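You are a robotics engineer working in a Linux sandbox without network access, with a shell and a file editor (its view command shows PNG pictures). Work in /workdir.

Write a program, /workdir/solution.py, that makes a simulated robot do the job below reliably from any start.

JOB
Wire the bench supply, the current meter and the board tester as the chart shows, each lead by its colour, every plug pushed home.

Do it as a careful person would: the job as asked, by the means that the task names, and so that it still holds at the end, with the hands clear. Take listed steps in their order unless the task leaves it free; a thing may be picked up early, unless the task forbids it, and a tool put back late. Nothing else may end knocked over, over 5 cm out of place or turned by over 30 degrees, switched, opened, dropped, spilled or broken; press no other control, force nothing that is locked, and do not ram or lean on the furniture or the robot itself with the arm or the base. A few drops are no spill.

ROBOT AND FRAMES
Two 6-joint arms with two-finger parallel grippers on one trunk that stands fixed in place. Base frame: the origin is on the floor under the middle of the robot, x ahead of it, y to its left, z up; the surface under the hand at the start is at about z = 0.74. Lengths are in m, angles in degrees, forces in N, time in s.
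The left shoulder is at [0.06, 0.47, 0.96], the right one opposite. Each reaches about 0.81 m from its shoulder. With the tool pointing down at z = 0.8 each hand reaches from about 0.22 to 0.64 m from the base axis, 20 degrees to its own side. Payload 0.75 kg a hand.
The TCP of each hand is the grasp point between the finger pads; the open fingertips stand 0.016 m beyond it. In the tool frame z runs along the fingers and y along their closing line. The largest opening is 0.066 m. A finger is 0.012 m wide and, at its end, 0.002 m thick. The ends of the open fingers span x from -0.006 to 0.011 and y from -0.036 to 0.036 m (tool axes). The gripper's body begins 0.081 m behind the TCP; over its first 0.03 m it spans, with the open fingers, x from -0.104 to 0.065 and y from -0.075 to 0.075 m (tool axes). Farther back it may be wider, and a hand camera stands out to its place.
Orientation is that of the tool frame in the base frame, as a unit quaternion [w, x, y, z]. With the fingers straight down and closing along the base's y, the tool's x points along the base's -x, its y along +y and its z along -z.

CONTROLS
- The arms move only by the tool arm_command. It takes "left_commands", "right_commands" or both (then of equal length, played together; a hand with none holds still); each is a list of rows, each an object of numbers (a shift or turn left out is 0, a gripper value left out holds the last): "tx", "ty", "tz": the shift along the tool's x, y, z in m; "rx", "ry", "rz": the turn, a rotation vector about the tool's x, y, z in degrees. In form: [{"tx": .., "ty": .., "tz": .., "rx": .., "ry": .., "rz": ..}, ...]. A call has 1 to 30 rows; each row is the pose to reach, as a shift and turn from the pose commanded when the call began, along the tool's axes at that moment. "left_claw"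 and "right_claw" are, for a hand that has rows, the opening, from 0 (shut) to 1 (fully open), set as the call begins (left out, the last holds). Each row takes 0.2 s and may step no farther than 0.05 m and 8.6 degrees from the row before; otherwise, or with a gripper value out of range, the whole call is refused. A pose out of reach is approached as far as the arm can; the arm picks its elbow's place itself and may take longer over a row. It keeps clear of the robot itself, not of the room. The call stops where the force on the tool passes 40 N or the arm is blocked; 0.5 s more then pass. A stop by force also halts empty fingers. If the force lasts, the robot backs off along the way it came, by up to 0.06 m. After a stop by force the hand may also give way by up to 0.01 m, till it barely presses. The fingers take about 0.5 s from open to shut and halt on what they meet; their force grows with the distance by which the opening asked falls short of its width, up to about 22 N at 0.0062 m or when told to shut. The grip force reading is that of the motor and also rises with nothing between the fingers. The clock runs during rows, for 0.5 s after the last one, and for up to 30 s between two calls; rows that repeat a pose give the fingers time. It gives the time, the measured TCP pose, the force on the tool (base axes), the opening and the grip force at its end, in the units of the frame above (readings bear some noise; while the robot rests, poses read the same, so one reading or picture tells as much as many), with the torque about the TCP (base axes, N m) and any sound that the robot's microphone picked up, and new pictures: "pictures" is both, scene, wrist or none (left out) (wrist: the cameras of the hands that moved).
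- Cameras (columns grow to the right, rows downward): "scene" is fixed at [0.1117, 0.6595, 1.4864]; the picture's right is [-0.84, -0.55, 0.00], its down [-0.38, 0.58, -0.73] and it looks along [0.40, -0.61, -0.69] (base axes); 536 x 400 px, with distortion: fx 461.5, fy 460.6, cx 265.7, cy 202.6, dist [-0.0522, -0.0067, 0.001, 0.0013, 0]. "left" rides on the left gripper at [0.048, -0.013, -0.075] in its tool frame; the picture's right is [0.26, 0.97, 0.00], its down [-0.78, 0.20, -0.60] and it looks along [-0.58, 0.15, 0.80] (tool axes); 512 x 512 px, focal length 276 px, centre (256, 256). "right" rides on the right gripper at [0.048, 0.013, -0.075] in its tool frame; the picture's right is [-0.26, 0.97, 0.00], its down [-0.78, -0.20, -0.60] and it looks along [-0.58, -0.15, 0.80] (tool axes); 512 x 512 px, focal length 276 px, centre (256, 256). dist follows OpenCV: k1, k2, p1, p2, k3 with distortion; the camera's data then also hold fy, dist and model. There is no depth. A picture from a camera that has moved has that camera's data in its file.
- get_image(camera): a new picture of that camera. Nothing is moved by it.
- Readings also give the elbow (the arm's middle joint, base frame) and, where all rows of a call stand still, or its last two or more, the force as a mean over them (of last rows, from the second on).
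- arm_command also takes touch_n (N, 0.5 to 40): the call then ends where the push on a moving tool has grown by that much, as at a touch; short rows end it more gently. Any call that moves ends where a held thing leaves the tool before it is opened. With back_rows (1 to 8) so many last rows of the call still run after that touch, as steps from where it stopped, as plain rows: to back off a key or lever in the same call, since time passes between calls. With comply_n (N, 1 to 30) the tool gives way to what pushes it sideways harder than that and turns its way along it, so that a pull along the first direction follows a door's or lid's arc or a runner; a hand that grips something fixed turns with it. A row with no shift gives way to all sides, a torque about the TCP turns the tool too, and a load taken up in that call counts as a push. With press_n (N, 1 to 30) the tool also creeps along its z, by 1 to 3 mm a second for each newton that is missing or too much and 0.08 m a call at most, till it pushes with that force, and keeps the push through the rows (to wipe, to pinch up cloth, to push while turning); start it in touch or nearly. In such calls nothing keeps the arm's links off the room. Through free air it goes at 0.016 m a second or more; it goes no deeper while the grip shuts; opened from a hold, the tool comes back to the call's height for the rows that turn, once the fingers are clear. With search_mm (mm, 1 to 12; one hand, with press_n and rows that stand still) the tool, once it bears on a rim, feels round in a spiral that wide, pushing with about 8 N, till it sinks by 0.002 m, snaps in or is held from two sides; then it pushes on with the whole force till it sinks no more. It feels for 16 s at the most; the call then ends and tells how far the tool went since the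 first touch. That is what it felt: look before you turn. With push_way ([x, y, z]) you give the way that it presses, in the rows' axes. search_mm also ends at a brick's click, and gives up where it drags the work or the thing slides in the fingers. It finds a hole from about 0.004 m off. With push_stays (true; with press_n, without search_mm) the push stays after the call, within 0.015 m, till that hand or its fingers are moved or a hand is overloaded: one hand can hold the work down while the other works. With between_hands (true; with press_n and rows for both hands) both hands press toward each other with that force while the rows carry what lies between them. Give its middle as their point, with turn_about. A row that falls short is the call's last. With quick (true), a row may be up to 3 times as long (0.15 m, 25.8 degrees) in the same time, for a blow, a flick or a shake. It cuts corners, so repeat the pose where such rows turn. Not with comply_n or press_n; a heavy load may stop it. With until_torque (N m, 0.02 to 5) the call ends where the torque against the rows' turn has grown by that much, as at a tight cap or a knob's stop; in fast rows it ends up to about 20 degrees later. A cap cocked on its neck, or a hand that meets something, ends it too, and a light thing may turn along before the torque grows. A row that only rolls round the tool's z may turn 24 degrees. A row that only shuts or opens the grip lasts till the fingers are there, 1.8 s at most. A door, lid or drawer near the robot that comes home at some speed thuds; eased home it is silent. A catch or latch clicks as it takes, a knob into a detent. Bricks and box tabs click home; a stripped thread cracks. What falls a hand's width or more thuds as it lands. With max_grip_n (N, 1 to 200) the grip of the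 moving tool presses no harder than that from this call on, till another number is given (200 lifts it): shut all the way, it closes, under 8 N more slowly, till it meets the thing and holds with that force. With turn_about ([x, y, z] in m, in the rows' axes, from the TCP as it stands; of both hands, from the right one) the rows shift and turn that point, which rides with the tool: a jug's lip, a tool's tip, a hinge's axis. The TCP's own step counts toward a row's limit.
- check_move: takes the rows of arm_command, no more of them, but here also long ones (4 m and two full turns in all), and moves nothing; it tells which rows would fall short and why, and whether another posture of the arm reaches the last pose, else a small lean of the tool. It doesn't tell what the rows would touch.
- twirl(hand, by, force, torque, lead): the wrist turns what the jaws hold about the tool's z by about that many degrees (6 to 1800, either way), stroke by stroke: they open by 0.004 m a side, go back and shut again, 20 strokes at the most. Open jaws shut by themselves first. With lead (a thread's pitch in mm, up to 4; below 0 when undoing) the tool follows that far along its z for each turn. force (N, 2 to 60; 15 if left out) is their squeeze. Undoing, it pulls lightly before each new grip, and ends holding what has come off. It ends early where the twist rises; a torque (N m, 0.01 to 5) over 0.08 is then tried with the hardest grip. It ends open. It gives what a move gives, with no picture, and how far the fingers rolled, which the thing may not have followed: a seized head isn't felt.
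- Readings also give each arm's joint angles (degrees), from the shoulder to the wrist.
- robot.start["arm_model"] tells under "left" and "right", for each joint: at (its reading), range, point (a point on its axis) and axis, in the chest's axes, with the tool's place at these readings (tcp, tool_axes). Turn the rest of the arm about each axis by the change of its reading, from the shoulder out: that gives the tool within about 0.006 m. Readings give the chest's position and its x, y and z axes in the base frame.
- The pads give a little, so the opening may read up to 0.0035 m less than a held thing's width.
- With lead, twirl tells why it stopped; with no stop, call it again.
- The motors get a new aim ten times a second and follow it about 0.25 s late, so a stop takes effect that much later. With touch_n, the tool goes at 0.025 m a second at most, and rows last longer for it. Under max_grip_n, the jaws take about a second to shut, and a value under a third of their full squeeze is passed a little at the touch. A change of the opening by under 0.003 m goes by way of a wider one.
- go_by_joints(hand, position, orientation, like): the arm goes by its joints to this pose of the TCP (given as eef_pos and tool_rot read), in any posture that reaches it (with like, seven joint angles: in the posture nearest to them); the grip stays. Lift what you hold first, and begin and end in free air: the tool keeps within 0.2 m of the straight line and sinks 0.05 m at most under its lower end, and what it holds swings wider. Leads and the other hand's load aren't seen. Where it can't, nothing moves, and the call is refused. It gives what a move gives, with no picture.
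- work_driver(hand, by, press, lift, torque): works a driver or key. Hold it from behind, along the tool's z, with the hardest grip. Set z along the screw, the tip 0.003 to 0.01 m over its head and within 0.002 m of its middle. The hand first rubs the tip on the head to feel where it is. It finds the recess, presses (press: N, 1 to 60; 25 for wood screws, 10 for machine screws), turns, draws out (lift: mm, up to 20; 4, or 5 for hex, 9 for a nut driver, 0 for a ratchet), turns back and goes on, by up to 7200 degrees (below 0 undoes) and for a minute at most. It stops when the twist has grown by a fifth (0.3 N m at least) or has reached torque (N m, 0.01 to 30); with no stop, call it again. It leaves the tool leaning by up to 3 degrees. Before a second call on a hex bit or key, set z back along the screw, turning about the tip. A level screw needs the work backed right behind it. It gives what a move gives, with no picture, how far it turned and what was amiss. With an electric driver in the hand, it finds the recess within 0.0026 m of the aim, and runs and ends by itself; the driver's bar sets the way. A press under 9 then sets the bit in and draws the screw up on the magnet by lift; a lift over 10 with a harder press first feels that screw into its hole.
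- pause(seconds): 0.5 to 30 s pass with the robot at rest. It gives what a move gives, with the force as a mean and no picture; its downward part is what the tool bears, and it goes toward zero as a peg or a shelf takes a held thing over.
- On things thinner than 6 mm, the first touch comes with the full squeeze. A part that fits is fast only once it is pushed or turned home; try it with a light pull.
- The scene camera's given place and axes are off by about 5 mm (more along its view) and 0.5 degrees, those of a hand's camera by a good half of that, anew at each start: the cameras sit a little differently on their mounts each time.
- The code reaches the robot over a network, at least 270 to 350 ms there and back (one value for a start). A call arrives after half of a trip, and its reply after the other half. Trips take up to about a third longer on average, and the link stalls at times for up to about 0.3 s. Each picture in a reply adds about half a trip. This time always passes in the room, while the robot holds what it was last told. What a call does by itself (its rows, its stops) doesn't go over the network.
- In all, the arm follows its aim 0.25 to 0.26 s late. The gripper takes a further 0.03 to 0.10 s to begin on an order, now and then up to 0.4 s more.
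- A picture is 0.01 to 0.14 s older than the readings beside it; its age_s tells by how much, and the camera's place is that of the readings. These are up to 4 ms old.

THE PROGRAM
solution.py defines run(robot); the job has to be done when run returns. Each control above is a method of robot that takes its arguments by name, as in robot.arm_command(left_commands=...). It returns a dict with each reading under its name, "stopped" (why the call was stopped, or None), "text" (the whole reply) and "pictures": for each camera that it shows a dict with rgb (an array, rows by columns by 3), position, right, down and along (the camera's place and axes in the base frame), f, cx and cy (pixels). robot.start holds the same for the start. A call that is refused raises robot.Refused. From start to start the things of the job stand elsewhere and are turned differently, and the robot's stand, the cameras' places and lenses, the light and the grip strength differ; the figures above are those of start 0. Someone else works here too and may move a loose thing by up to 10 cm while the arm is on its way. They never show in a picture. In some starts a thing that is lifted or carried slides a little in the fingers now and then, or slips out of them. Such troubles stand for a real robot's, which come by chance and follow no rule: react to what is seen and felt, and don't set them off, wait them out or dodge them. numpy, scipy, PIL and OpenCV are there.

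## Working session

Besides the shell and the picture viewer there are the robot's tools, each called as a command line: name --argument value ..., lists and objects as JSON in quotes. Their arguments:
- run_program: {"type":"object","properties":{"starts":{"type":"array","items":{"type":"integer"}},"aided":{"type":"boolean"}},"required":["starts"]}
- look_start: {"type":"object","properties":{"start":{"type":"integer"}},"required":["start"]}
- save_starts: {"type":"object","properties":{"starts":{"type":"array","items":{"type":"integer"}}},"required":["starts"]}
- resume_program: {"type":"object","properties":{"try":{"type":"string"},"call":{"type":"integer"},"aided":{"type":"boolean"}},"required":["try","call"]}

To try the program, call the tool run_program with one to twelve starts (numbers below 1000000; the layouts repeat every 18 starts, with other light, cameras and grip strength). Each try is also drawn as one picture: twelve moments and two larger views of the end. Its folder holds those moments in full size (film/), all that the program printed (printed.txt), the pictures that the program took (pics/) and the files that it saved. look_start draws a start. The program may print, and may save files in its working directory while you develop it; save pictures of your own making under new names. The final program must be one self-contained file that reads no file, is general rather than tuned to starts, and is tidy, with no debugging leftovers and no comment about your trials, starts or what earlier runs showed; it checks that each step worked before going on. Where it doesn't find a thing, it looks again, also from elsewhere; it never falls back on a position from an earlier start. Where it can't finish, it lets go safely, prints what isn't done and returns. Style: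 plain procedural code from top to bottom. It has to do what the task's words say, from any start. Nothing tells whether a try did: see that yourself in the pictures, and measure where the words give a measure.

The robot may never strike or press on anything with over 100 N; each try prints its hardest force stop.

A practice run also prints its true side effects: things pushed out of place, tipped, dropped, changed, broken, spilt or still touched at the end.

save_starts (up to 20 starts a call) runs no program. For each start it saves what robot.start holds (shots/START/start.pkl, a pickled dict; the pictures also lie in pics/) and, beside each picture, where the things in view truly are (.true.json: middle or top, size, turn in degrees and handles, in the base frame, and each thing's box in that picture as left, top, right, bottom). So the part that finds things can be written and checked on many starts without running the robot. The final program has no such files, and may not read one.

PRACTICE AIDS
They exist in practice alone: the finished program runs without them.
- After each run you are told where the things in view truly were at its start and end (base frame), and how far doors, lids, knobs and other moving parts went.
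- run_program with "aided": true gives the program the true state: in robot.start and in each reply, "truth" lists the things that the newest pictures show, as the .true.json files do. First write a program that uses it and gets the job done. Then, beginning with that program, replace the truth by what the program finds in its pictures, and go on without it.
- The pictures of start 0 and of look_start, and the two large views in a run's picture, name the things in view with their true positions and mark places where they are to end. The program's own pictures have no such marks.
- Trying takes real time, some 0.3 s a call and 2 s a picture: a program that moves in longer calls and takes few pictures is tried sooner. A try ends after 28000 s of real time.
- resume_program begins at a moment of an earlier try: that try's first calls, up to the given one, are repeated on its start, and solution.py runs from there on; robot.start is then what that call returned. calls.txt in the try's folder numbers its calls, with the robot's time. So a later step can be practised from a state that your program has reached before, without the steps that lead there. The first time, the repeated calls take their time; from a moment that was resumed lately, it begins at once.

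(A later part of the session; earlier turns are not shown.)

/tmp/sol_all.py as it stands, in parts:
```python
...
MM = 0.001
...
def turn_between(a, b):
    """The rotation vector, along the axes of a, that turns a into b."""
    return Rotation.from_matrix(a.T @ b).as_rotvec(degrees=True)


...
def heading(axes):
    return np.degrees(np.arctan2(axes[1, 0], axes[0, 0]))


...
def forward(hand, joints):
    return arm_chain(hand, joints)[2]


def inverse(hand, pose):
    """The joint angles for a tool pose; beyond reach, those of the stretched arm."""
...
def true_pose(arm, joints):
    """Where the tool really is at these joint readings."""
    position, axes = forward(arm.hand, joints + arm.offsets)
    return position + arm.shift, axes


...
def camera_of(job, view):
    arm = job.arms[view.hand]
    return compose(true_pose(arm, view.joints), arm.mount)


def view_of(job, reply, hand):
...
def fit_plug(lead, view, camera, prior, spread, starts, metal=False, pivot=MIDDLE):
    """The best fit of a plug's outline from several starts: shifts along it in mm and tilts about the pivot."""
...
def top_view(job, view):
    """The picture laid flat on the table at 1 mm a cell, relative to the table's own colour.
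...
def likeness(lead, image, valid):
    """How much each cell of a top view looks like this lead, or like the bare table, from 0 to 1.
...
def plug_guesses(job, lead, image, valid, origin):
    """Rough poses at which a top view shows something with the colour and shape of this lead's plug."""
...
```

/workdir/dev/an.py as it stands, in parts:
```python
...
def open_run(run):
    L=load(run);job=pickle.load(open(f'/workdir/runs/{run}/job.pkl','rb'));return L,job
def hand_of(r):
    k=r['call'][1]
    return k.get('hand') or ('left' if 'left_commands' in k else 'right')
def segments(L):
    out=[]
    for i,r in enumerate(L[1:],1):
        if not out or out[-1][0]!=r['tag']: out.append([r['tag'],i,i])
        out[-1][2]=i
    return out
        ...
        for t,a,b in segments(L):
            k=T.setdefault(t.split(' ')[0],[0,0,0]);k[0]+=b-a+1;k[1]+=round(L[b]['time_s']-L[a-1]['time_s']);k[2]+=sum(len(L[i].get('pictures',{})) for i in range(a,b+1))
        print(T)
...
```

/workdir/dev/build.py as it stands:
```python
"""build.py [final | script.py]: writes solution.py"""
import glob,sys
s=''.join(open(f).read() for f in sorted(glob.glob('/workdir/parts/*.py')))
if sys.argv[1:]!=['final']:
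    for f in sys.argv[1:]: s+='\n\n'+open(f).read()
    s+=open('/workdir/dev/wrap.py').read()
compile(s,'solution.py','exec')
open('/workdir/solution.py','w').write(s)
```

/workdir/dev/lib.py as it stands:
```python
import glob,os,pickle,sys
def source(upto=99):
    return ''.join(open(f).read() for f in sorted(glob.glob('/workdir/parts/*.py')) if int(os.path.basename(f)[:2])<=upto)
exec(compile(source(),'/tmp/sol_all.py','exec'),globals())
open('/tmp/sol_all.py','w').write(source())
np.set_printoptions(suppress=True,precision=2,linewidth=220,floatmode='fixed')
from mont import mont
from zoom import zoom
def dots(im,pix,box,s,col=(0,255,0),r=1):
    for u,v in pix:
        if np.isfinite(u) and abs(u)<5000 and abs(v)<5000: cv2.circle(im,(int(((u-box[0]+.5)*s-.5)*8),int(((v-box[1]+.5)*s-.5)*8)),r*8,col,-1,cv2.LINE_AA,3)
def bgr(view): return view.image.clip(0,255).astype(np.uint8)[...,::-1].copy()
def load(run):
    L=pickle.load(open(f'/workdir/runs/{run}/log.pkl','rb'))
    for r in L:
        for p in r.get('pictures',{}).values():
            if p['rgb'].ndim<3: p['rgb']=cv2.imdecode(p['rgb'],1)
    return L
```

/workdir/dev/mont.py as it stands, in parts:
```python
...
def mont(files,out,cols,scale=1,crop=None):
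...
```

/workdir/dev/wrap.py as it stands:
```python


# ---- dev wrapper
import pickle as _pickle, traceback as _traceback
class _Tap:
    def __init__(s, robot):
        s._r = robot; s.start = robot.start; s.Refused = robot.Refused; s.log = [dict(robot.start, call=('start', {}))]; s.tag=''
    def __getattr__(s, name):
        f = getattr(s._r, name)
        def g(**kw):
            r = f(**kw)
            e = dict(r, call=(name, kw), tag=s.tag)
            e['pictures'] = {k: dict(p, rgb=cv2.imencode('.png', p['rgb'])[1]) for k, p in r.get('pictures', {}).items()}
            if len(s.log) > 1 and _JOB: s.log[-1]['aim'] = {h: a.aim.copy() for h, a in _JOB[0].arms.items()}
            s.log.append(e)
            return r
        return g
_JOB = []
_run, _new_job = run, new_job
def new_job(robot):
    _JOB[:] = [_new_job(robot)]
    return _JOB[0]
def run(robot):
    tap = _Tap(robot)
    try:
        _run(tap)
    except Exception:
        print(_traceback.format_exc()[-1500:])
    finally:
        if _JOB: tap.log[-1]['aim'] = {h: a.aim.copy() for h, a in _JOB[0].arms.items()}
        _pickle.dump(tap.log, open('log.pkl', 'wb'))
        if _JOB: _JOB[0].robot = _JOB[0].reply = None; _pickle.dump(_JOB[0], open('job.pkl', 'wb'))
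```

```bash
cd /workdir; cat > dev/t23.py <<'E'
from an import *
L=load(sys.argv[1]);h='right';np.set_printoptions(precision=1)
for t,a,b in segments(L)[1:]:
    Q=np.array([L[i][h+'_joint angles'] for i in range(a-1,b+1)])[:,[0,1,3,4,5,6]];A=np.array([L[i]['aim'][h] for i in range(a-1,b+1)])
    print(t,'dt %.1f'%((L[b]['time_s']-L[a-1]['time_s'])/(b-a+1)),'q0',Q[0],'lead0',A[0]-Q[0],'leadN',A[-1]-Q[-1])
    for j in range(6):
        if np.ptp(Q[:,j])>.25: print('   j',j+1,Q[1:,j]-Q[0,j])
E
python3 dev/t23.py 015_start0
```

```text
rows6 dt 1.2 q0 [ 46.2  12.4 119.6 -42.3  32.6  79.6] lead0 [-0.1 -0.3  0.1 -0.2 -0.3  0.2] leadN [-0.0 -0.6 -0.2 -0.1  0.1  0.5]
   j 2 [0.1 0.1 0.1 0.1 0.2 0.2 0.2 0.2 0.2 0.2 0.2 0.2 0.2 0.3]
   j 3 [0.0 0.0 0.1 0.1 0.1 0.2 0.2 0.2 0.2 0.3 0.3 0.3 0.3 0.3]
   j 4 [ 0.0  0.4  0.4  0.4 -0.6 -0.6 -0.6 -0.1 -0.1 -0.1 -0.1 -0.1 -0.1 -0.1]
   j 5 [ 0.0 -0.2 -0.2 -0.2 -0.2 -0.2 -0.2 -0.3 -0.3 -0.3 -0.3 -0.3 -0.4 -0.4]
   j 6 [ 0.0 -0.3 -0.3 -0.3  1.4  1.4  1.4  1.1  1.1  1.1  1.1  1.1  1.1  1.1]
rows1 dt 1.3 q0 [ 46.1  12.7 119.9 -42.4  32.2  80.7] lead0 [-0.0 -0.6 -0.2 -0.1  0.1  0.5] leadN [-0.1 -0.7 -0.1 -0.6 -0.1  0.9]
   j 1 [ 0.0  0.0  0.0 -0.1 -0.1 -0.1 -0.2 -0.2 -0.2 -0.3 -0.3 -0.5 -0.5 -0.5]
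   j 4 [0.0 0.1 0.2 0.2 0.2 0.2 0.2 0.2 0.2 0.4 0.4 0.4 0.5 0.5]
   j 6 [ 0.5  0.3  0.3  0.3  0.2  0.2  0.0  0.0  0.0 -0.4 -0.4 -0.4 -0.4 -0.4]
rows5 dt 1.2 q0 [ 45.6  12.8 119.8 -41.9  32.4  80.3] lead0 [-0.1 -0.7 -0.1 -0.6 -0.1  0.9] leadN [ 0.0 -0.7 -0.0 -0.6  0.4  0.7]
   j 4 [-0.4 -0.5 -0.5 -0.2 -0.2 -0.2 -0.2 -0.2 -0.2 -0.2 -0.2  0.0  0.0  0.0]
   j 5 [0.2 0.2 0.2 0.3 0.4 0.4 0.4 0.4 0.7 0.7 0.7 0.9 0.9 0.9]
   j 6 [0.8 0.8 0.8 0.5 0.5 0.5 0.5 0.5 0.5 0.5 0.5 0.2 0.2 0.2]
rows4 dt 1.3 q0 [ 45.5  12.8 119.7 -41.9  33.3  80.5] lead0 [ 0.0 -0.7 -0.0 -0.6  0.4  0.7] leadN [ 0.0 -0.8 -0.1 -0.3 -0.0  0.7]
   j 4 [0.1 0.1 0.1 0.1 0.1 0.1 1.0 1.0 1.0 1.0 1.0 1.0 1.8 1.8]
   j 5 [0.3 0.3 0.4 0.4 0.4 0.4 0.4 0.4 0.4 0.4 0.4 0.4 0.4 0.4]
   j 6 [0.0 0.0 0.1 0.1 0.6 0.7 0.0 0.0 0.0 0.5 0.5 0.7 0.0 0.0]
rows3 dt 1.3 q0 [ 45.5  12.9 119.8 -40.1  33.7  80.5] lead0 [ 0.0 -0.8 -0.1 -0.3 -0.0  0.7] leadN [-0.1 -0.9 -0.5 -0.1 -0.2 -0.0]
   j 3 [-0.1 -0.1 -0.1 -0.1 -0.2 -0.2 -0.2 -0.3 -0.5 -0.6 -0.9 -1.0 -1.0 -1.0]
   j 4 [ 0.1  0.3  0.3 -0.2 -0.2 -0.2 -0.2 -0.2  0.1  0.1  0.3 -0.2 -0.2 -0.2]
   j 6 [ 0.0 -0.1 -0.2  0.5  0.5  0.6  0.6  0.6  0.2  0.2  0.0  0.7  0.7  0.7]
same dt 1.2 q0 [ 45.6  13.0 118.8 -40.3  33.9  81.2] lead0 [-0.1 -0.9 -0.5 -0.1 -0.2 -0.0] leadN [-0.1 -0.9 -0.3 -0.1 -0.3 -0.0]
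joints4 dt 1.1 q0 [ 45.6  13.0 118.6 -40.3  34.0  81.2] lead0 [-0.1 -0.9 -0.3 -0.1 -0.3 -0.0] leadN [-0.1 -0.9 -0.2  0.1 -0.2  0.1]
   j 4 [0.6 0.6 0.6 0.4 0.4 0.8 0.8 1.3 1.3 1.3]
   j 6 [-0.6 -0.6 -0.6  0.4  0.4  0.2  0.2 -0.1 -0.1 -0.1]
joints1 dt 1.0 q0 [ 45.6  13.0 118.5 -39.0  33.9  81.1] lead0 [-0.1 -0.9 -0.2  0.1 -0.2  0.1] leadN [-0.2 -0.9 -0.2 -0.3 -0.1  0.1]
   j 4 [0.0 0.0 0.0 0.0 0.4 0.4 0.4 0.4]
joints5 dt 1.1 q0 [ 45.4  13.0 118.5 -38.6  33.8  81.1] lead0 [-0.2 -0.9 -0.2 -0.3 -0.1  0.1] leadN [ 0.0 -0.8 -0.2 -0.4  0.2  0.2]
   j 4 [0.0 0.0 0.0 0.0 0.0 0.0 0.4 0.1]
   j 5 [0.0 0.0 0.0 0.0 0.0 0.0 0.4 0.5]
   j 6 [-0.1 -0.1  0.0  0.0  0.0  0.0 -0.7 -0.1]
```

```bash
cd /workdir; cat > dev/t24.py <<'E'
from an import *
rows=[]
for run in ('015_start0','014_start0'):
    L=load(run)
    for i,r in enumerate(L[3:],3):
        h=hand_of(r)
        if r['stopped'] or r['tag'].startswith('pick'): continue
        q=np.array(r[h+'_joint angles'])[[0,1,3,4,5,6]];a=r['aim'][h]
        if abs(a[0]-q[0])<.4: rows.append((run,h,a,q))
def rq(R,d): return Rotation.from_quat(np.round(Rotation.from_matrix(R).as_quat(),d)).as_matrix()
def rm(R,d): u,s,v=np.linalg.svd(np.round(R,d));return u@v
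def r6(R,d,a,b):
    M=np.round(R,d);x=M[:,a]/np.linalg.norm(M[:,a]);y=M[:,b]-x*(x@M[:,b]);y/=np.linalg.norm(y);O=np.zeros((3,3));O[:,a]=x;O[:,b]=y;c=3-a-b;O[:,c]=np.cross(O[:,(c+1)%3],O[:,(c+2)%3]);return O
H={'none':lambda R:R,'q2':lambda R:rq(R,2),'q3':lambda R:rq(R,3),'m2':lambda R:rm(R,2),'xy':lambda R:r6(R,2,0,1),'zy':lambda R:r6(R,2,2,1),'zx':lambda R:r6(R,2,2,0),
 'rv':lambda R:Rotation.from_rotvec(np.round(Rotation.from_matrix(R).as_rotvec(),2)).as_matrix(),'eul':lambda R:Rotation.from_euler('xyz',np.round(Rotation.from_matrix(R).as_euler('xyz'),2)).as_matrix()}
for k,f in H.items():
    for run in ('015_start0','014_start0'):
        E=[]
        for ru,h,a,q in rows:
            if ru==run: p,R=forward(h,a);E.append(inverse(h,(p,f(R)))-q)
        print(k,run,np.std(E,0),end=' | ')
    print()
# orientation error of the wrist alone
E=np.array([turn_between(forward(h,np.r_[a[:3],q[3:]])[1],forward(h,a)[1]) for ru,h,a,q in rows]);n=np.linalg.norm(E,axis=1)
print(np.percentile(n,[5,25,50,75,90,97,100]),E.mean(0),E.std(0))
P=np.array([forward(h,np.r_[a[:3],q[3:]])[0]-forward(h,a)[0] for ru,h,a,q in rows])/MM;print(P.std(0))
E
python3 dev/t24.py
```

```text
none 015_start0 [0.06 0.14 0.15 0.25 0.16 0.35] | none 014_start0 [0.16 0.61 0.45 0.40 0.24 0.42] | 
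q2 015_start0 [0.15 0.18 0.32 0.72 0.44 0.87] | q2 014_start0 [0.22 0.62 0.53 0.68 0.50 0.78] | 
q3 015_start0 [0.06 0.14 0.15 0.25 0.17 0.36] | q3 014_start0 [0.16 0.61 0.45 0.40 0.25 0.42] | 
m2 015_start0 [0.09 0.18 0.17 0.43 0.24 0.51] | m2 014_start0 [0.17 0.61 0.46 0.55 0.28 0.58] | 
xy 015_start0 [0.12 0.16 0.16 0.45 0.27 0.55] | xy 014_start0 [0.17 0.61 0.47 0.58 0.31 0.62] | 
zy 015_start0 [0.10 0.20 0.21 0.50 0.32 0.58] | zy 014_start0 [0.17 0.61 0.47 0.55 0.33 0.59] | 
zx 015_start0 [0.10 0.20 0.21 0.50 0.32 0.57] | zx 014_start0 [0.17 0.61 0.47 0.55 0.33 0.60] | 
rv 015_start0 [0.10 0.15 0.18 0.42 0.22 0.51] | rv 014_start0 [0.18 0.60 0.45 0.53 0.30 0.57] | 
eul 015_start0 [0.09 0.18 0.21 0.44 0.32 0.61] | eul 014_start0 [0.17 0.61 0.48 0.53 0.34 0.58] | 
[0.13 0.23 0.34 0.46 0.58 0.76 1.04] [-0.02 -0.15  0.05] [0.20 0.22 0.22]
[0.71 0.67 0.34]
```

```bash
cd /workdir
python3 dev/an.py 014_start0 586 600 | cut -c1-135 | sed 's/ gap 1[0-9].[0-9]//'; cat > dev/pic.py <<'E'
from an import *
L,job=open_run(sys.argv[1]);cols=int(sys.argv[2]);sc=float(sys.argv[3]);ims=[]
for i in map(int,sys.argv[4:]):
    for h,p in L[i].get('pictures',{}).items():
        im=(255*(p['rgb'][::-1,::-1,::-1]/255.)**.8).astype(np.uint8).copy();cv2.putText(im,f"{i} {L[i].get('tag')}",(4,20),0,.7,(0,255,0),2);ims.append(im)
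mont(ims,'v/a.png',cols,sc)
E
python3 dev/pic.py 014_start0 4 .75 214 215 277 278 55 56 89 172
```

```text
('blue', 'meter') left [ 28.0  24.0 119.0 -56.0  18.0  81.0]
586 [-20.2  -0.3  12.6] rot [0.0 0.0 0.0] lead [-0.6  0.1 -1.1  0.1 -0.2 -0.2] F [-13.0   4.0   8.0] 
587 [-19.4  -0.6  12.1] rot [-0.4  0.0  0.7] lead [-0.9 -0.1 -1.1 -0.3 -0.2 -0.4] F [-13.0   4.0  10.0] 
588 [-19.1  -0.6  12.0] rot [-0.4  0.1  0.5] lead [-1.1 -0.1 -1.2 -0.9 -0.2  0.2] F [-16.0   4.0   8.0] 
589 [-18.4  -0.5  12.0] rot [-0.3 -0.0  0.4] lead [-1.5 -0.2 -1.3 -1.0 -0.2  0.5] F [-13.0   3.0   6.0] 
590 [-17.0  -0.8  12.0] rot [-0.3 -0.3  0.4] lead [-1.8 -0.4 -1.3  0.2 -0.1 -0.6] F [-14.0   2.0   4.0] 
591 [-16.6  -0.8  12.0] rot [-0.3 -0.3  0.4] lead [-1.9 -0.4 -1.6  1.0  0.0 -1.5] F [-16.0   2.0   4.0] 
592 [-15.3  -0.8  12.3] rot [-0.3 -0.3  0.3] lead [-2.2 -0.5 -1.5  0.6  0.0 -0.9] F [-14.0   1.0   2.0] 
593 [-14.9  -0.9  12.3] rot [-0.4 -0.2  0.4] lead [-2.4 -0.4 -1.7  0.5  0.2 -0.9] F [-19.0   2.0   4.0] 
594 [-14.7  -1.0  12.2] rot [-0.2 -0.0  0.4] lead [-2.8 -0.6 -1.7  0.0 -0.1 -0.5] F [-21.0   2.0   4.0] 
595 [-14.7  -1.1  12.2] rot [-0.4 -0.0  0.6] lead [-3.3 -0.6 -1.9 -0.2 -0.1 -0.5] F [-23.0   1.0   6.0] 
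596 [-14.6  -1.2  12.2] rot [-0.4  0.1  0.5] lead [-3.7 -0.8 -1.8 -1.4 -0.3  0.8] F [-26.0   2.0   6.0] 
597 [-14.3  -1.2  12.1] rot [-0.6  0.1  0.8] lead [-4.2 -0.9 -1.9 -1.6 -0.2  0.6] F [-24.0  -2.0   6.0] 
598 [-12.8  -0.9  12.5] rot [-0.7 -0.4  0.9] lead [-4.4 -1.0 -2.0 -0.4 -0.0 -0.8] F [-23.0  -4.0   3.0] 
599 [-12.6  -0.9  12.4] rot [-0.4 -0.3  0.5] lead [-4.5 -0.9 -2.2  0.0 -0.1 -1.1] F [-27.0  -1.0   5.0] 
600 [-12.8  -0.4  12.7] rot [-0.4 -0.2  0.7] lead [ 0.0 -0.7 -0.3 -0.5 -0.1  0.3] F [-1.0 -0.0  2.0] 
```

View /workdir/v/a.png

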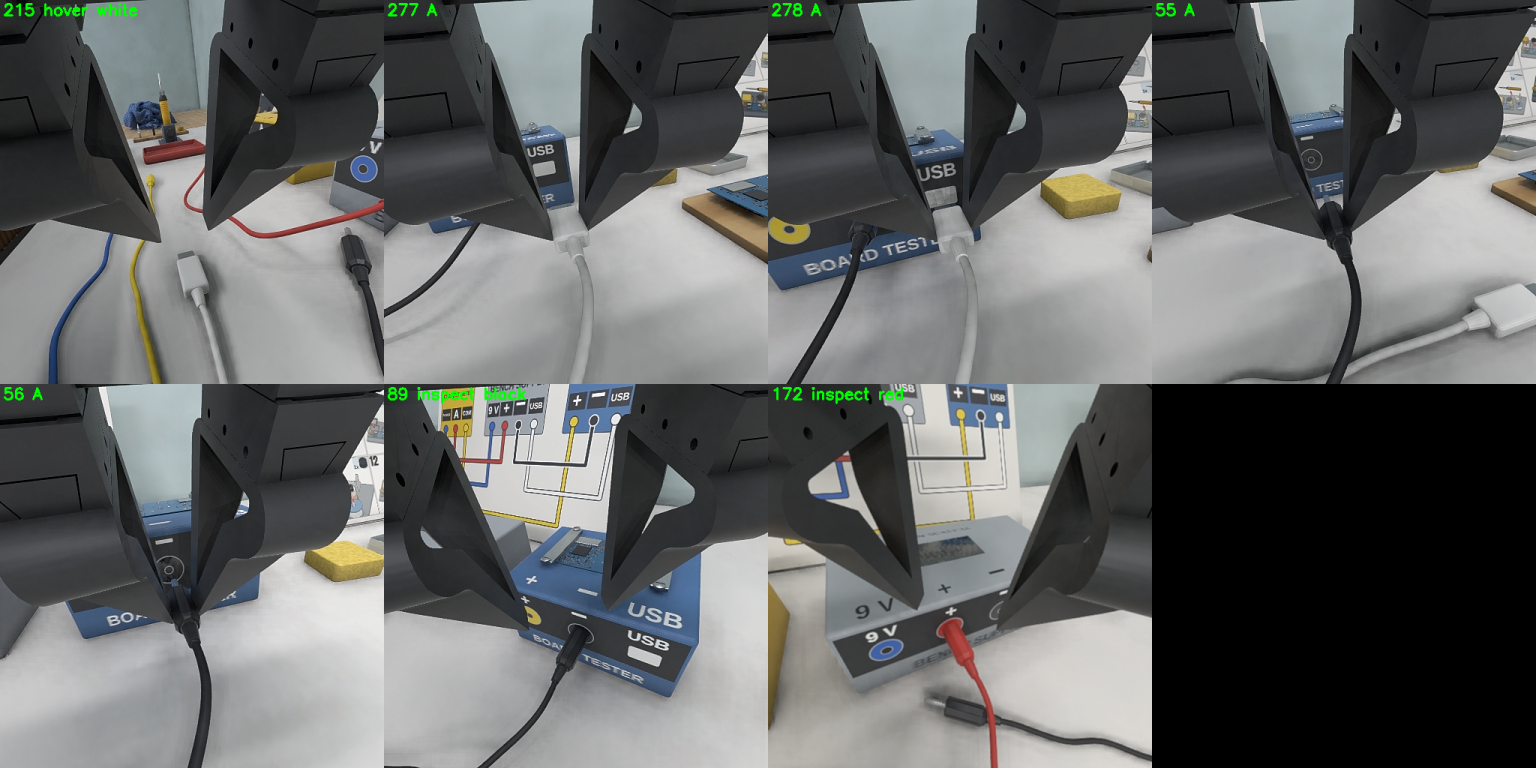

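```bash
cd /workdir; cat > dev/t25.py <<'E'
from an import *
L,job=open_run(sys.argv[1]);lead=sys.argv[2];job.filled=set();ims=[]
for i in map(int,sys.argv[3:]):
    r=L[i];v=view_of(job,r,hand_of(r));im,valid,o=top_view(job,v);cam=camera_of(job,v)
    G=plug_guesses(job,lead,im,valid,o)
    for sc,pose in G[:3]:
        f=fit_plug(lead,v,cam,pose,(4,4,1,1,2,8),((0,0),(-4,0),(4,0)),lead=='white')
        print(i,'%.2f'%sc,pose[0]/MM,round(heading(pose[1])),'->',f.pose[0]/MM,round(heading(f.pose[1])),f.count,'%.2f'%f.share)
    c=np.round((true_pose(job.arms[v.hand],v.joints)[0][:2]-o)/MM).astype(int)+80
    cut=lambda a:cv2.resize(np.pad(a,((80,80),(80,80),(0,0)))[c[0]-50:c[0]+50,c[1]-75:c[1]+75][::-1,::-1],None,fx=2.4,fy=2.4,interpolation=cv2.INTER_NEAREST)
    ims+=[cut((im[...,::-1]*200*valid[...,None]).clip(0,255).astype(np.uint8)),cut(np.dstack([likeness(lead,im,valid)*255]*3).astype(np.uint8))]
mont(ims,'v/a.png',4)
E
python3 dev/t25.py 014_start0 white 215 268 349 374
```

```text
215 0.59 [351.62 110.35 745.46] 75 -> [350.69 105.72 744.01] 79 154 0.48
215 0.56 [393.48 103.93 745.46] 128 -> [399.25 103.99 745.52] 121 153 0.19
215 0.52 [415.90  78.92 745.46] -45 -> [413.43  83.45 745.75] -47 170 0.17
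268 0.98 [ 344.00 -267.62  745.46] -90 -> [ 346.36 -262.43  745.06] -90 158 0.94
268 0.81 [ 349.83 -229.74  745.46] 82 -> [ 349.03 -234.96  745.79] 80 188 0.56
349 0.48 [ 388.64 -160.48  745.46] 112 -> [ 386.46 -156.57  745.93] 110 188 0.34
349 0.42 [ 407.90 -193.31  745.46] -45 -> [ 411.01 -194.78  746.10] -43 154 0.34
349 0.41 [ 442.89 -212.89  745.46] 142 -> [ 445.40 -214.80  745.60] 152 100 0.54
374 0.51 [ 506.64 -411.07  745.46] 112 -> [ 508.44 -415.73  745.44] 117 176 0.24
374 0.39 [ 512.17 -457.88  745.46] -98 -> [ 511.81 -453.09  745.45] -103 167 0.27
374 0.38 [ 522.12 -427.00  745.46] -30 -> [ 522.70 -426.30  746.09] -27 167 0.35
```

View /workdir/v/a.png

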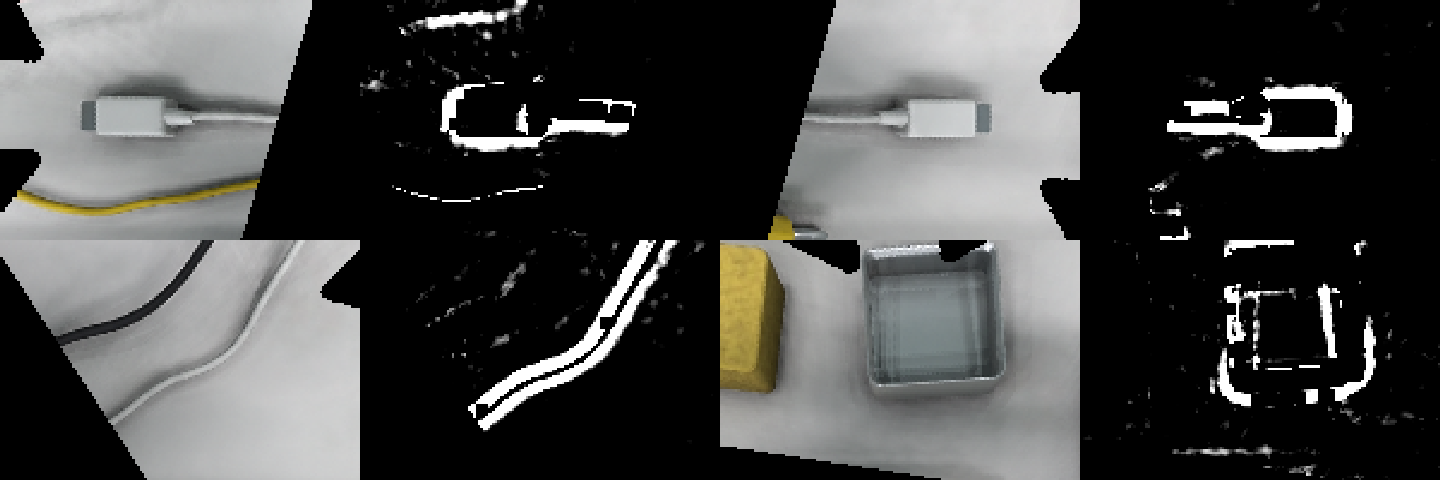

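```bash
cd /workdir && ls dev runs && wc -l dev/[0-9]*_*.py && cat dev/build.py dev/wrap.py && cat dev/10_head.py dev/20_kin.py
```

```text
dev:
an.py
armfit.py
armfit0.pkl
base.py
build.py
calshow.py
caltest.py
exp1.py
fingerfit.py
fingerfit2.py
lib.py
mont.py
pic.py
plot.py
rect.py
sfm.py
sfm0.pkl
sfm0t.pkl
sheet.py
t1.py
t10.py
t11.py
t12.py
t13.py
t14.py
t15.py
t16.py
t17.py
t18.py
t19.py
t2.py
t20.py
t21.py
t22.py
t23.py
t24.py
t25.py
t3.py
t4.py
t5.py
t6.py
t7.py
t8.py
t9.py
wrap.py
x_calib.py
x_ik.py
zoom.py

runs:
002_start1
003_start0
004_start0
005_start0
006_start0
007_start0
008_start0
009_start0
010_start0
011_start10
011_start14
011_start17
011_start4
012_start0
013_start0
013_start10
013_start4
014_start0
015_start0wc: 'dev/[0-9]*_*.py': No such file or directory
```

```bash
cd /workdir && cat dev/30_edges.py dev/40_calib.py dev/50_motion.py
```

```text
cat: dev/30_edges.py: No such file or directory
cat: dev/40_calib.py: No such file or directory
cat: dev/50_motion.py: No such file or directory
```

```bash
cd /workdir && ls -la . && cat dev/build.py dev/wrap.py
```

```text
total 100
drwxr-xr-x  9 agent agent  4096 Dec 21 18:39 .
drwxr-xr-x 22 root  root   4096 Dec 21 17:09 ..
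drwxr-xr-x  2 agent agent  4096 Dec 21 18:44 dev
drwxr-xr-x  2 agent agent  4096 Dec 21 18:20 parts
drwxr-xr-x  2 agent agent  4096 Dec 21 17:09 pics
drwxr-xr-x 21 agent agent  4096 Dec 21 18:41 runs
drwxr-xr-x 20 agent agent  4096 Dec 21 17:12 shots
-rw-r--r--  1 agent agent 58658 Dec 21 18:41 solution.py
drwxr-xr-x  3 agent agent  4096 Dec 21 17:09 start0
drwxr-xr-x  2 agent agent  4096 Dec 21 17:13 v
"""build.py [final | script.py]: writes solution.py"""
import glob,sys
s=''.join(open(f).read() for f in sorted(glob.glob('/workdir/parts/*.py')))
if sys.argv[1:]!=['final']:
    for f in sys.argv[1:]: s+='\n\n'+open(f).read()
    s+=open('/workdir/dev/wrap.py').read()
compile(s,'solution.py','exec')
open('/workdir/solution.py','w').write(s)


# ---- dev wrapper
import pickle as _pickle, traceback as _traceback
class _Tap:
    def __init__(s, robot):
        s._r = robot; s.start = robot.start; s.Refused = robot.Refused; s.log = [dict(robot.start, call=('start', {}))]; s.tag=''
    def __getattr__(s, name):
        f = getattr(s._r, name)
        def g(**kw):
            r = f(**kw)
            e = dict(r, call=(name, kw), tag=s.tag)
            e['pictures'] = {k: dict(p, rgb=cv2.imencode('.png', p['rgb'])[1]) for k, p in r.get('pictures', {}).items()}
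            if len(s.log) > 1 and _JOB: s.log[-1]['aim'] = {h: a.aim.copy() for h, a in _JOB[0].arms.items()}
            s.log.append(e)
            return r
        return g
_JOB = []
_run, _new_job = run, new_job
def new_job(robot):
    _JOB[:] = [_new_job(robot)]
    return _JOB[0]
def run(robot):
    tap = _Tap(robot)
    try:
        _run(tap)
    except Exception:
        print(_traceback.format_exc()[-1500:])
    finally:
        if _JOB: tap.log[-1]['aim'] = {h: a.aim.copy() for h, a in _JOB[0].arms.items()}
        _pickle.dump(tap.log, open('log.pkl', 'wb'))
        if _JOB: _JOB[0].robot = _JOB[0].reply = None; _pickle.dump(_JOB[0], open('job.pkl', 'wb'))
```

```bash
cd /workdir && wc -l parts/*.py && cat parts/10_head.py parts/20_kin.py parts/30_edges.py
```

```text
   68 parts/10_head.py
   87 parts/20_kin.py
  106 parts/30_edges.py
  164 parts/40_calib.py
  128 parts/50_motion.py
  165 parts/60_plugs.py
  138 parts/62_plan.py
   87 parts/70_search.py
  225 parts/80_work.py
 1168 total
"""Wires the current meter, the bench supply and the board tester with their five leads.

The hand cameras first find the three instrument fronts, which also serve to calibrate both arms.
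Each plug is then looked for, gripped, measured in the fingers, pushed into its socket and checked.
Lengths are in metres and angles in degrees unless a name or a comment says otherwise.
"""
from types import SimpleNamespace

import cv2
import numpy as np
from scipy.optimize import least_squares
from scipy.spatial.transform import Rotation

MM = 0.001
HANDS = ("left", "right")
SIDE = {"left": 1, "right": -1}
UP = np.array([0.0, 0.0, 1.0])
GREY = np.ones(3) / np.sqrt(3)

# The instruments: case colour, width of the dark panel, and each socket's lead colour and place
# (to the left of the panel's middle). The chart joins the two sockets of each colour.
BOXES = {
    "meter": ((215, 170, 30), 134 * MM, {"blue": 45 * MM, "red": 0.0, "yellow": -45 * MM}),
    "supply": ((130, 135, 135), 184 * MM, {"blue": 68 * MM, "red": 24 * MM, "black": -20 * MM, "white": -66 * MM}),
    "tester": ((35, 80, 130), 134 * MM, {"yellow": 45 * MM, "black": 0.0, "white": -45 * MM}),
}
PAINT = {"blue": (60, 110, 200), "red": (205, 60, 55), "yellow": (230, 200, 50), "black": (50, 50, 52),
         "white": (205, 205, 200)}
SOCKET_HEIGHT = 44 * MM
PANEL_TOP, PANEL_BOTTOM = 23.9 * MM, -17.8 * MM
RING_RADIUS = 10.6 * MM
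PLATE_HALF = (10.4 * MM, 6.45 * MM)

# A plug's metal, body and boot as cross-sections in mm: place along the plug, half width, half height and
# corner cut. x points to the tip and is zero at the shoulder, which meets the panel when the plug is home.
BOOT = [(-28, 3.5, 3.5, 2), (-38, 2.25, 2.25, 1.3)]
ROUND_BODY = [(0, 5.1, 5.1, 3), (-0.8, 5.9, 5.9, 3.45), (-24.8, 5.9, 5.9, 3.45), (-27.8, 4.5, 4.5, 2.6)]
FLAT_BODY = [(0, 6.8, 3.2, 1.1), (-1.1, 7.9, 4.3, 1.1), (-26.6, 7.9, 4.3, 1.1), (-27.7, 6.8, 3.2, 1.1)]
BANANA = [[(16, 0.8, 0.8, 0.5), (14, 2, 2, 1.2), (0, 2, 2, 1.2)], ROUND_BODY, BOOT]
BARREL = [[(10, 1.2, 1.2, 0.7), (7.8, 2.7, 2.7, 1.6), (0, 2.7, 2.7, 1.6)], ROUND_BODY, BOOT]
USB = [[(9, 5.3, 1.1, 0.4), (7.1, 6.5, 2, 0.5), (0, 6.5, 2, 0.5)], FLAT_BODY, BOOT]
PLUGS = {"black": BANANA, "red": BANANA, "white": USB, "blue": BARREL, "yellow": BANANA}
MIDDLE = np.array([-14 * MM, 0, 0])
PINCH = np.array([-11 * MM, 0, 0])
# The colour step from the surroundings into a plug; zero stands for any step.
TINT = {"red": (0.82, -0.41, -0.41), "yellow": (0.5, 0.3, -0.8), "blue": (-0.63, -0.13, 0.76),
        "black": (-0.35, -0.35, -0.35), "white": (0, 0, 0)}

OPEN_GAP = 66 * MM
# How hard the waist, shoulder and elbow pull toward their aim, in N m a radian.
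STIFFNESS = np.array([43.0, 265.0, 227.0])

# One finger as convex parts in the tool frame; y is measured outward from its pad.
FINGER = [np.array(part) * MM for part in (
    [(7.8, 0, 16.2), (-1.6, 0, 16.2), (-25.5, 6.6, -49.8), (8.2, 1.9, 16.2), (18.5, 24, -34.8), (-1.6, 2, 16.2),
     (-14, 26, -45), (16, 7, -35)],
    [(x, y, z) for x, z in ((17, -35), (22, -40), (25, -46), (24.5, -53), (19, -60), (-25, -50), (-23, -58))
     for y in (6.8, 40)],
    [(x, y, z) for x in (-18, 19) for y in (7.5, 40) for z in (-59, -76)])]
# The rest of the hand, and the robot's own deck, as ranges of x, y and z in mm.
HAND_BLOCKS = [((-25, 25), (-75, 75), (-99, -71)), ((25, 66), (-26, 26), (-111, -66)),
               ((-104, 25), (-50, 50), (-160, -88))]
DECK = ((-100, 175), (-700, 700), (700, 837))

# Places over the table to look from (x, y, height, heading); each round is tried only while a plug is missing.
SURVEY_SPOTS = [[(0.25, 0.26, 0.19, 0), (0.25, 0.05, 0.19, 0), (0.25, -0.05, 0.19, 0), (0.25, -0.26, 0.19, 0)],
                [(0.39, y, 0.15, 0) for y in (0.36, 0.2, 0.06, -0.06, -0.2, -0.34)],
                [(0.27, y, 0.16, -90 * np.sign(y)) for y in (0.42, 0.26, 0.1, -0.1, -0.26, -0.42)]]


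# ---------------------------------------------------------------- poses and arm geometry

def turn(vector):
    """The rotation matrix of a rotation vector in degrees."""
    return cv2.Rodrigues(np.radians(np.asarray(vector, float)))[0]


def turn_between(a, b):
    """The rotation vector, along the axes of a, that turns a into b."""
    return Rotation.from_matrix(a.T @ b).as_rotvec(degrees=True)


def about_z(angle):
    c, s = np.cos(np.radians(angle)), np.sin(np.radians(angle))
    return np.array([[c, -s, 0], [s, c, 0], [0, 0, 1]])


def about_y(angle):
    c, s = np.cos(np.radians(angle)), np.sin(np.radians(angle))
    return np.array([[c, 0, s], [0, 1, 0], [-s, 0, c]])


def compose(a, b):
    """Poses are pairs of position and axes; this gives pose b, known in the frame of a, in the outer frame."""
    return a[0] + a[1] @ b[0], a[1] @ b[1]


def invert(a):
    return -a[1].T @ a[0], a[1].T


def place(pose, points):
    return points @ pose[1].T + pose[0]


def shifted(pose, shift):
    """The pose moved along its own axes."""
    return pose[0] + pose[1] @ shift, pose[1]


def heading(axes):
    return np.degrees(np.arctan2(axes[1, 0], axes[0, 0]))


def tool_axes(yaw, pitch, roll=0):
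    """Fingers down, leaning forward by pitch, rolled about the forward line, which points along yaw."""
    return about_z(yaw) @ turn([roll, 0, 0]) @ about_y(-pitch) @ np.diag([-1.0, 1.0, -1.0])


def arm_chain(hand, joints):
    """A point on each joint's axis, the axes, and the tool pose."""
    sign = -SIDE[hand]
    waist = about_z(sign * joints[0])
    upper = waist @ about_y(joints[1])
    fore = upper @ about_y(joints[2])
    rolled = fore @ about_z(sign * joints[3])
    tool = rolled @ about_y(joints[4]) @ about_z(sign * joints[5])
    shoulder = np.array([0.06, 0.47 * SIDE[hand], 0.96])
    elbow = shoulder + upper @ [0.06, 0, 0.3]
    wrist = elbow + 0.3 * fore[:, 2]
    tcp = wrist + 0.2 * tool[:, 2]
    axes = [sign * UP, waist[:, 1], waist[:, 1], sign * fore[:, 2], rolled[:, 1], sign * tool[:, 2]]
    return np.array([shoulder, shoulder, elbow, wrist, wrist, tcp]), np.array(axes), (tcp, tool)


def forward(hand, joints):
    return arm_chain(hand, joints)[2]


def inverse(hand, pose):
    """The joint angles for a tool pose; beyond reach, those of the stretched arm."""
    sign = -SIDE[hand]
    wrist = pose[0] - 0.2 * pose[1][:, 2] - [0.06, 0.47 * SIDE[hand], 0.96]
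    upper, offset = np.hypot(0.06, 0.3), np.arctan2(0.06, 0.3)
    bend = np.arccos(np.clip((wrist @ wrist - upper ** 2 - 0.09) / (0.6 * upper), -1, 1))
    lean = np.arctan2(np.hypot(*wrist[:2]), wrist[2]) - np.arctan2(0.3 * np.sin(bend), upper + 0.3 * np.cos(bend))
    waist = np.arctan2(wrist[1], wrist[0])
    m = (about_z(np.degrees(waist)) @ about_y(np.degrees(lean + bend))).T @ pose[1]
    return np.degrees([sign * waist, lean - offset, bend + offset, sign * np.arctan2(m[1, 2], m[0, 2]),
                       np.arccos(np.clip(m[2, 2], -1, 1)), sign * np.arctan2(m[2, 1], -m[2, 0])])


def read_pose(reply, hand):
    w, x, y, z = reply[hand + "_tool_rot"]
    return np.array(reply[hand + "_eef_pos"], float), Rotation.from_quat([x, y, z, w]).as_matrix()


# ---------------------------------------------------------------- pictures and edges

def project(view, points):
    """Pixels of points that are given in the camera's frame."""
    return points[..., :2] / np.maximum(points[..., 2:], 0.002) * view.focal + view.centre


def sample(image, pixels):
    grid = np.asarray(pixels, np.float32).reshape(len(pixels), -1, 2)
    values = cv2.remap(image, grid, None, cv2.INTER_LINEAR, borderValue=0)
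    return values.reshape(pixels.shape[:-1] + image.shape[2:])


def fill_hull(mask, pixels, value):
    hull = cv2.convexHull(np.round(np.clip(pixels, -4000, 4000) * 8).astype(np.int32))
    cv2.fillConvexPoly(mask, hull, value, shift=3)


def finger_parts(gap, parts=FINGER):
    return [(part + [0, gap / 2, 0]) * [1, side, 1] for side in (-1, 1) for part in parts]


def clear_of_fingers(view, mount):
    """For each pixel, how many pixels it lies from the fingers and the picture's border."""
    mask = np.zeros(view.image.shape[:2], np.uint8)
    mask[1:-1, 1:-1] = 1
    for part in finger_parts(view.gap):
        fill_hull(mask, project(view, place(invert(mount), part)), 0)
    return cv2.distanceTransform(mask, cv2.DIST_L2, 3)


def segment(a, b, spacing, contrast):
    """Outline points from a to b: rows of point, direction and the colour step from left to right."""
    a, b = np.asarray(a, float), np.asarray(b, float)
    length = np.linalg.norm(b - a)
    count = max(1, int(round(length / spacing)))
    points = a + np.outer((np.arange(count) + 0.5) / count, b - a)
    return np.c_[points, np.tile(np.r_[(b - a) / length, contrast], (count, 1))]


def find_edges(view, local, outline, reach):
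    """Looks across each outline point for its edge; local is the outline's pose in the camera's frame."""
    if not len(outline):
        return SimpleNamespace(points=np.zeros((0, 3)), pixels=np.zeros((0, 2)), across=np.zeros((0, 2)), weight=[])
    points = place(local, outline[:, :3])
    pixels = project(view, points)
    along = project(view, points + 1e-4 * outline[:, 3:6] @ local[1].T) - pixels
    along /= np.maximum(np.linalg.norm(along, axis=1, keepdims=True), 1e-9)
    across = along[:, ::-1] * [-1, 1]
    steps = np.arange(-reach - 1, reach + 1.1, 0.5)
    line = pixels[:, None] + steps[:, None] * across[:, None]
    profile = sum(sample(view.image, line + k * along[:, None]) for k in (-1, 0, 1)) / 3
    slope = profile[:, 2:] - profile[:, :-2]
    strength = np.where(outline[:, 6:].any(axis=1)[:, None], np.einsum("nsc,nc->ns", slope, outline[:, 6:]),
                        np.linalg.norm(slope, axis=2))
    before, peak, after = strength[:, :-2], strength[:, 1:-1], strength[:, 2:]
    rating = np.where((peak >= before) & (peak > after), peak, 0) / (1 + (steps[2:-2] / reach) ** 2 * 2)
    best = np.arange(len(outline)), rating.argmax(axis=1)
    before, peak, after = before[best], peak[best], after[best]
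    offset = steps[2:-2][best[1]] + 0.25 * (before - after) / np.minimum(before - 2 * peak + after, -1e-6)
    found = pixels + np.clip(offset, -reach, reach)[:, None] * across
    visible = (points[:, 2] > 0.02) & (np.minimum(sample(view.clear, pixels), sample(view.clear, found)) > 2.5)
    weight = np.where(rating[best] > 0, np.clip((peak - 3) / 12, 0, 1), 0)
    return SimpleNamespace(points=outline[visible, :3], pixels=found[visible], across=across[visible],
                           weight=weight[visible])


def edge_errors(view, local, edges):
    return np.sum((project(view, place(local, edges.points)) - edges.pixels) * edges.across, axis=1)


def fit_pose(views, cameras, pose, outline_of, spread, reaches, prior=None):
    """Moves a pose till its outline lies on the edges of the pictures.

    spread tells how far it may stray from the prior pose: three shifts in mm and three turns, along
    the prior's axes. Gives the pose, its covariance, the number of outline points in view, and the
    share of them that lie on an edge.
    """
    prior = prior or pose
    spread = np.asarray(spread, float)
    to_cameras = [invert(camera) for camera in cameras]

    def moved(x):
        return compose(prior, (x[:3] * MM, turn(x[3:])))

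    def errors(x):
        trial = moved(x)
        return np.concatenate([edge_errors(v, compose(c, trial), e) for v, c, e in zip(views, to_cameras, edges)])

    x = np.r_[prior[1].T @ (pose[0] - prior[0]) / MM, turn_between(prior[1], pose[1])]
    for reach in reaches:
        local = [compose(c, moved(x)) for c in to_cameras]
        edges = [find_edges(v, p, outline_of(v, p), reach) for v, p in zip(views, local)]
        weight = np.concatenate([e.weight for e in edges])
        if len(weight) < 8:
            return SimpleNamespace(pose=moved(x), covariance=np.diag(spread ** 2), count=0, share=0.0)
        slopes = (np.array([errors(x + 0.01 * step) for step in np.eye(6)]) - errors(x)).T / 0.01
        for scale in (reach, reach / 2, reach / 3):
            error = errors(x)
            trust = weight / (1 + (error / max(scale, 0.7)) ** 2) ** 2
            covariance = np.linalg.inv(slopes.T @ (slopes * trust[:, None]) + np.diag(spread ** -2))
            x = x - covariance @ (slopes.T @ (trust * error) + x / spread ** 2)
    share = float(np.mean(weight * (np.abs(errors(x)) < 1)))
    return SimpleNamespace(pose=moved(x), covariance=covariance, count=len(weight), share=share)
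```

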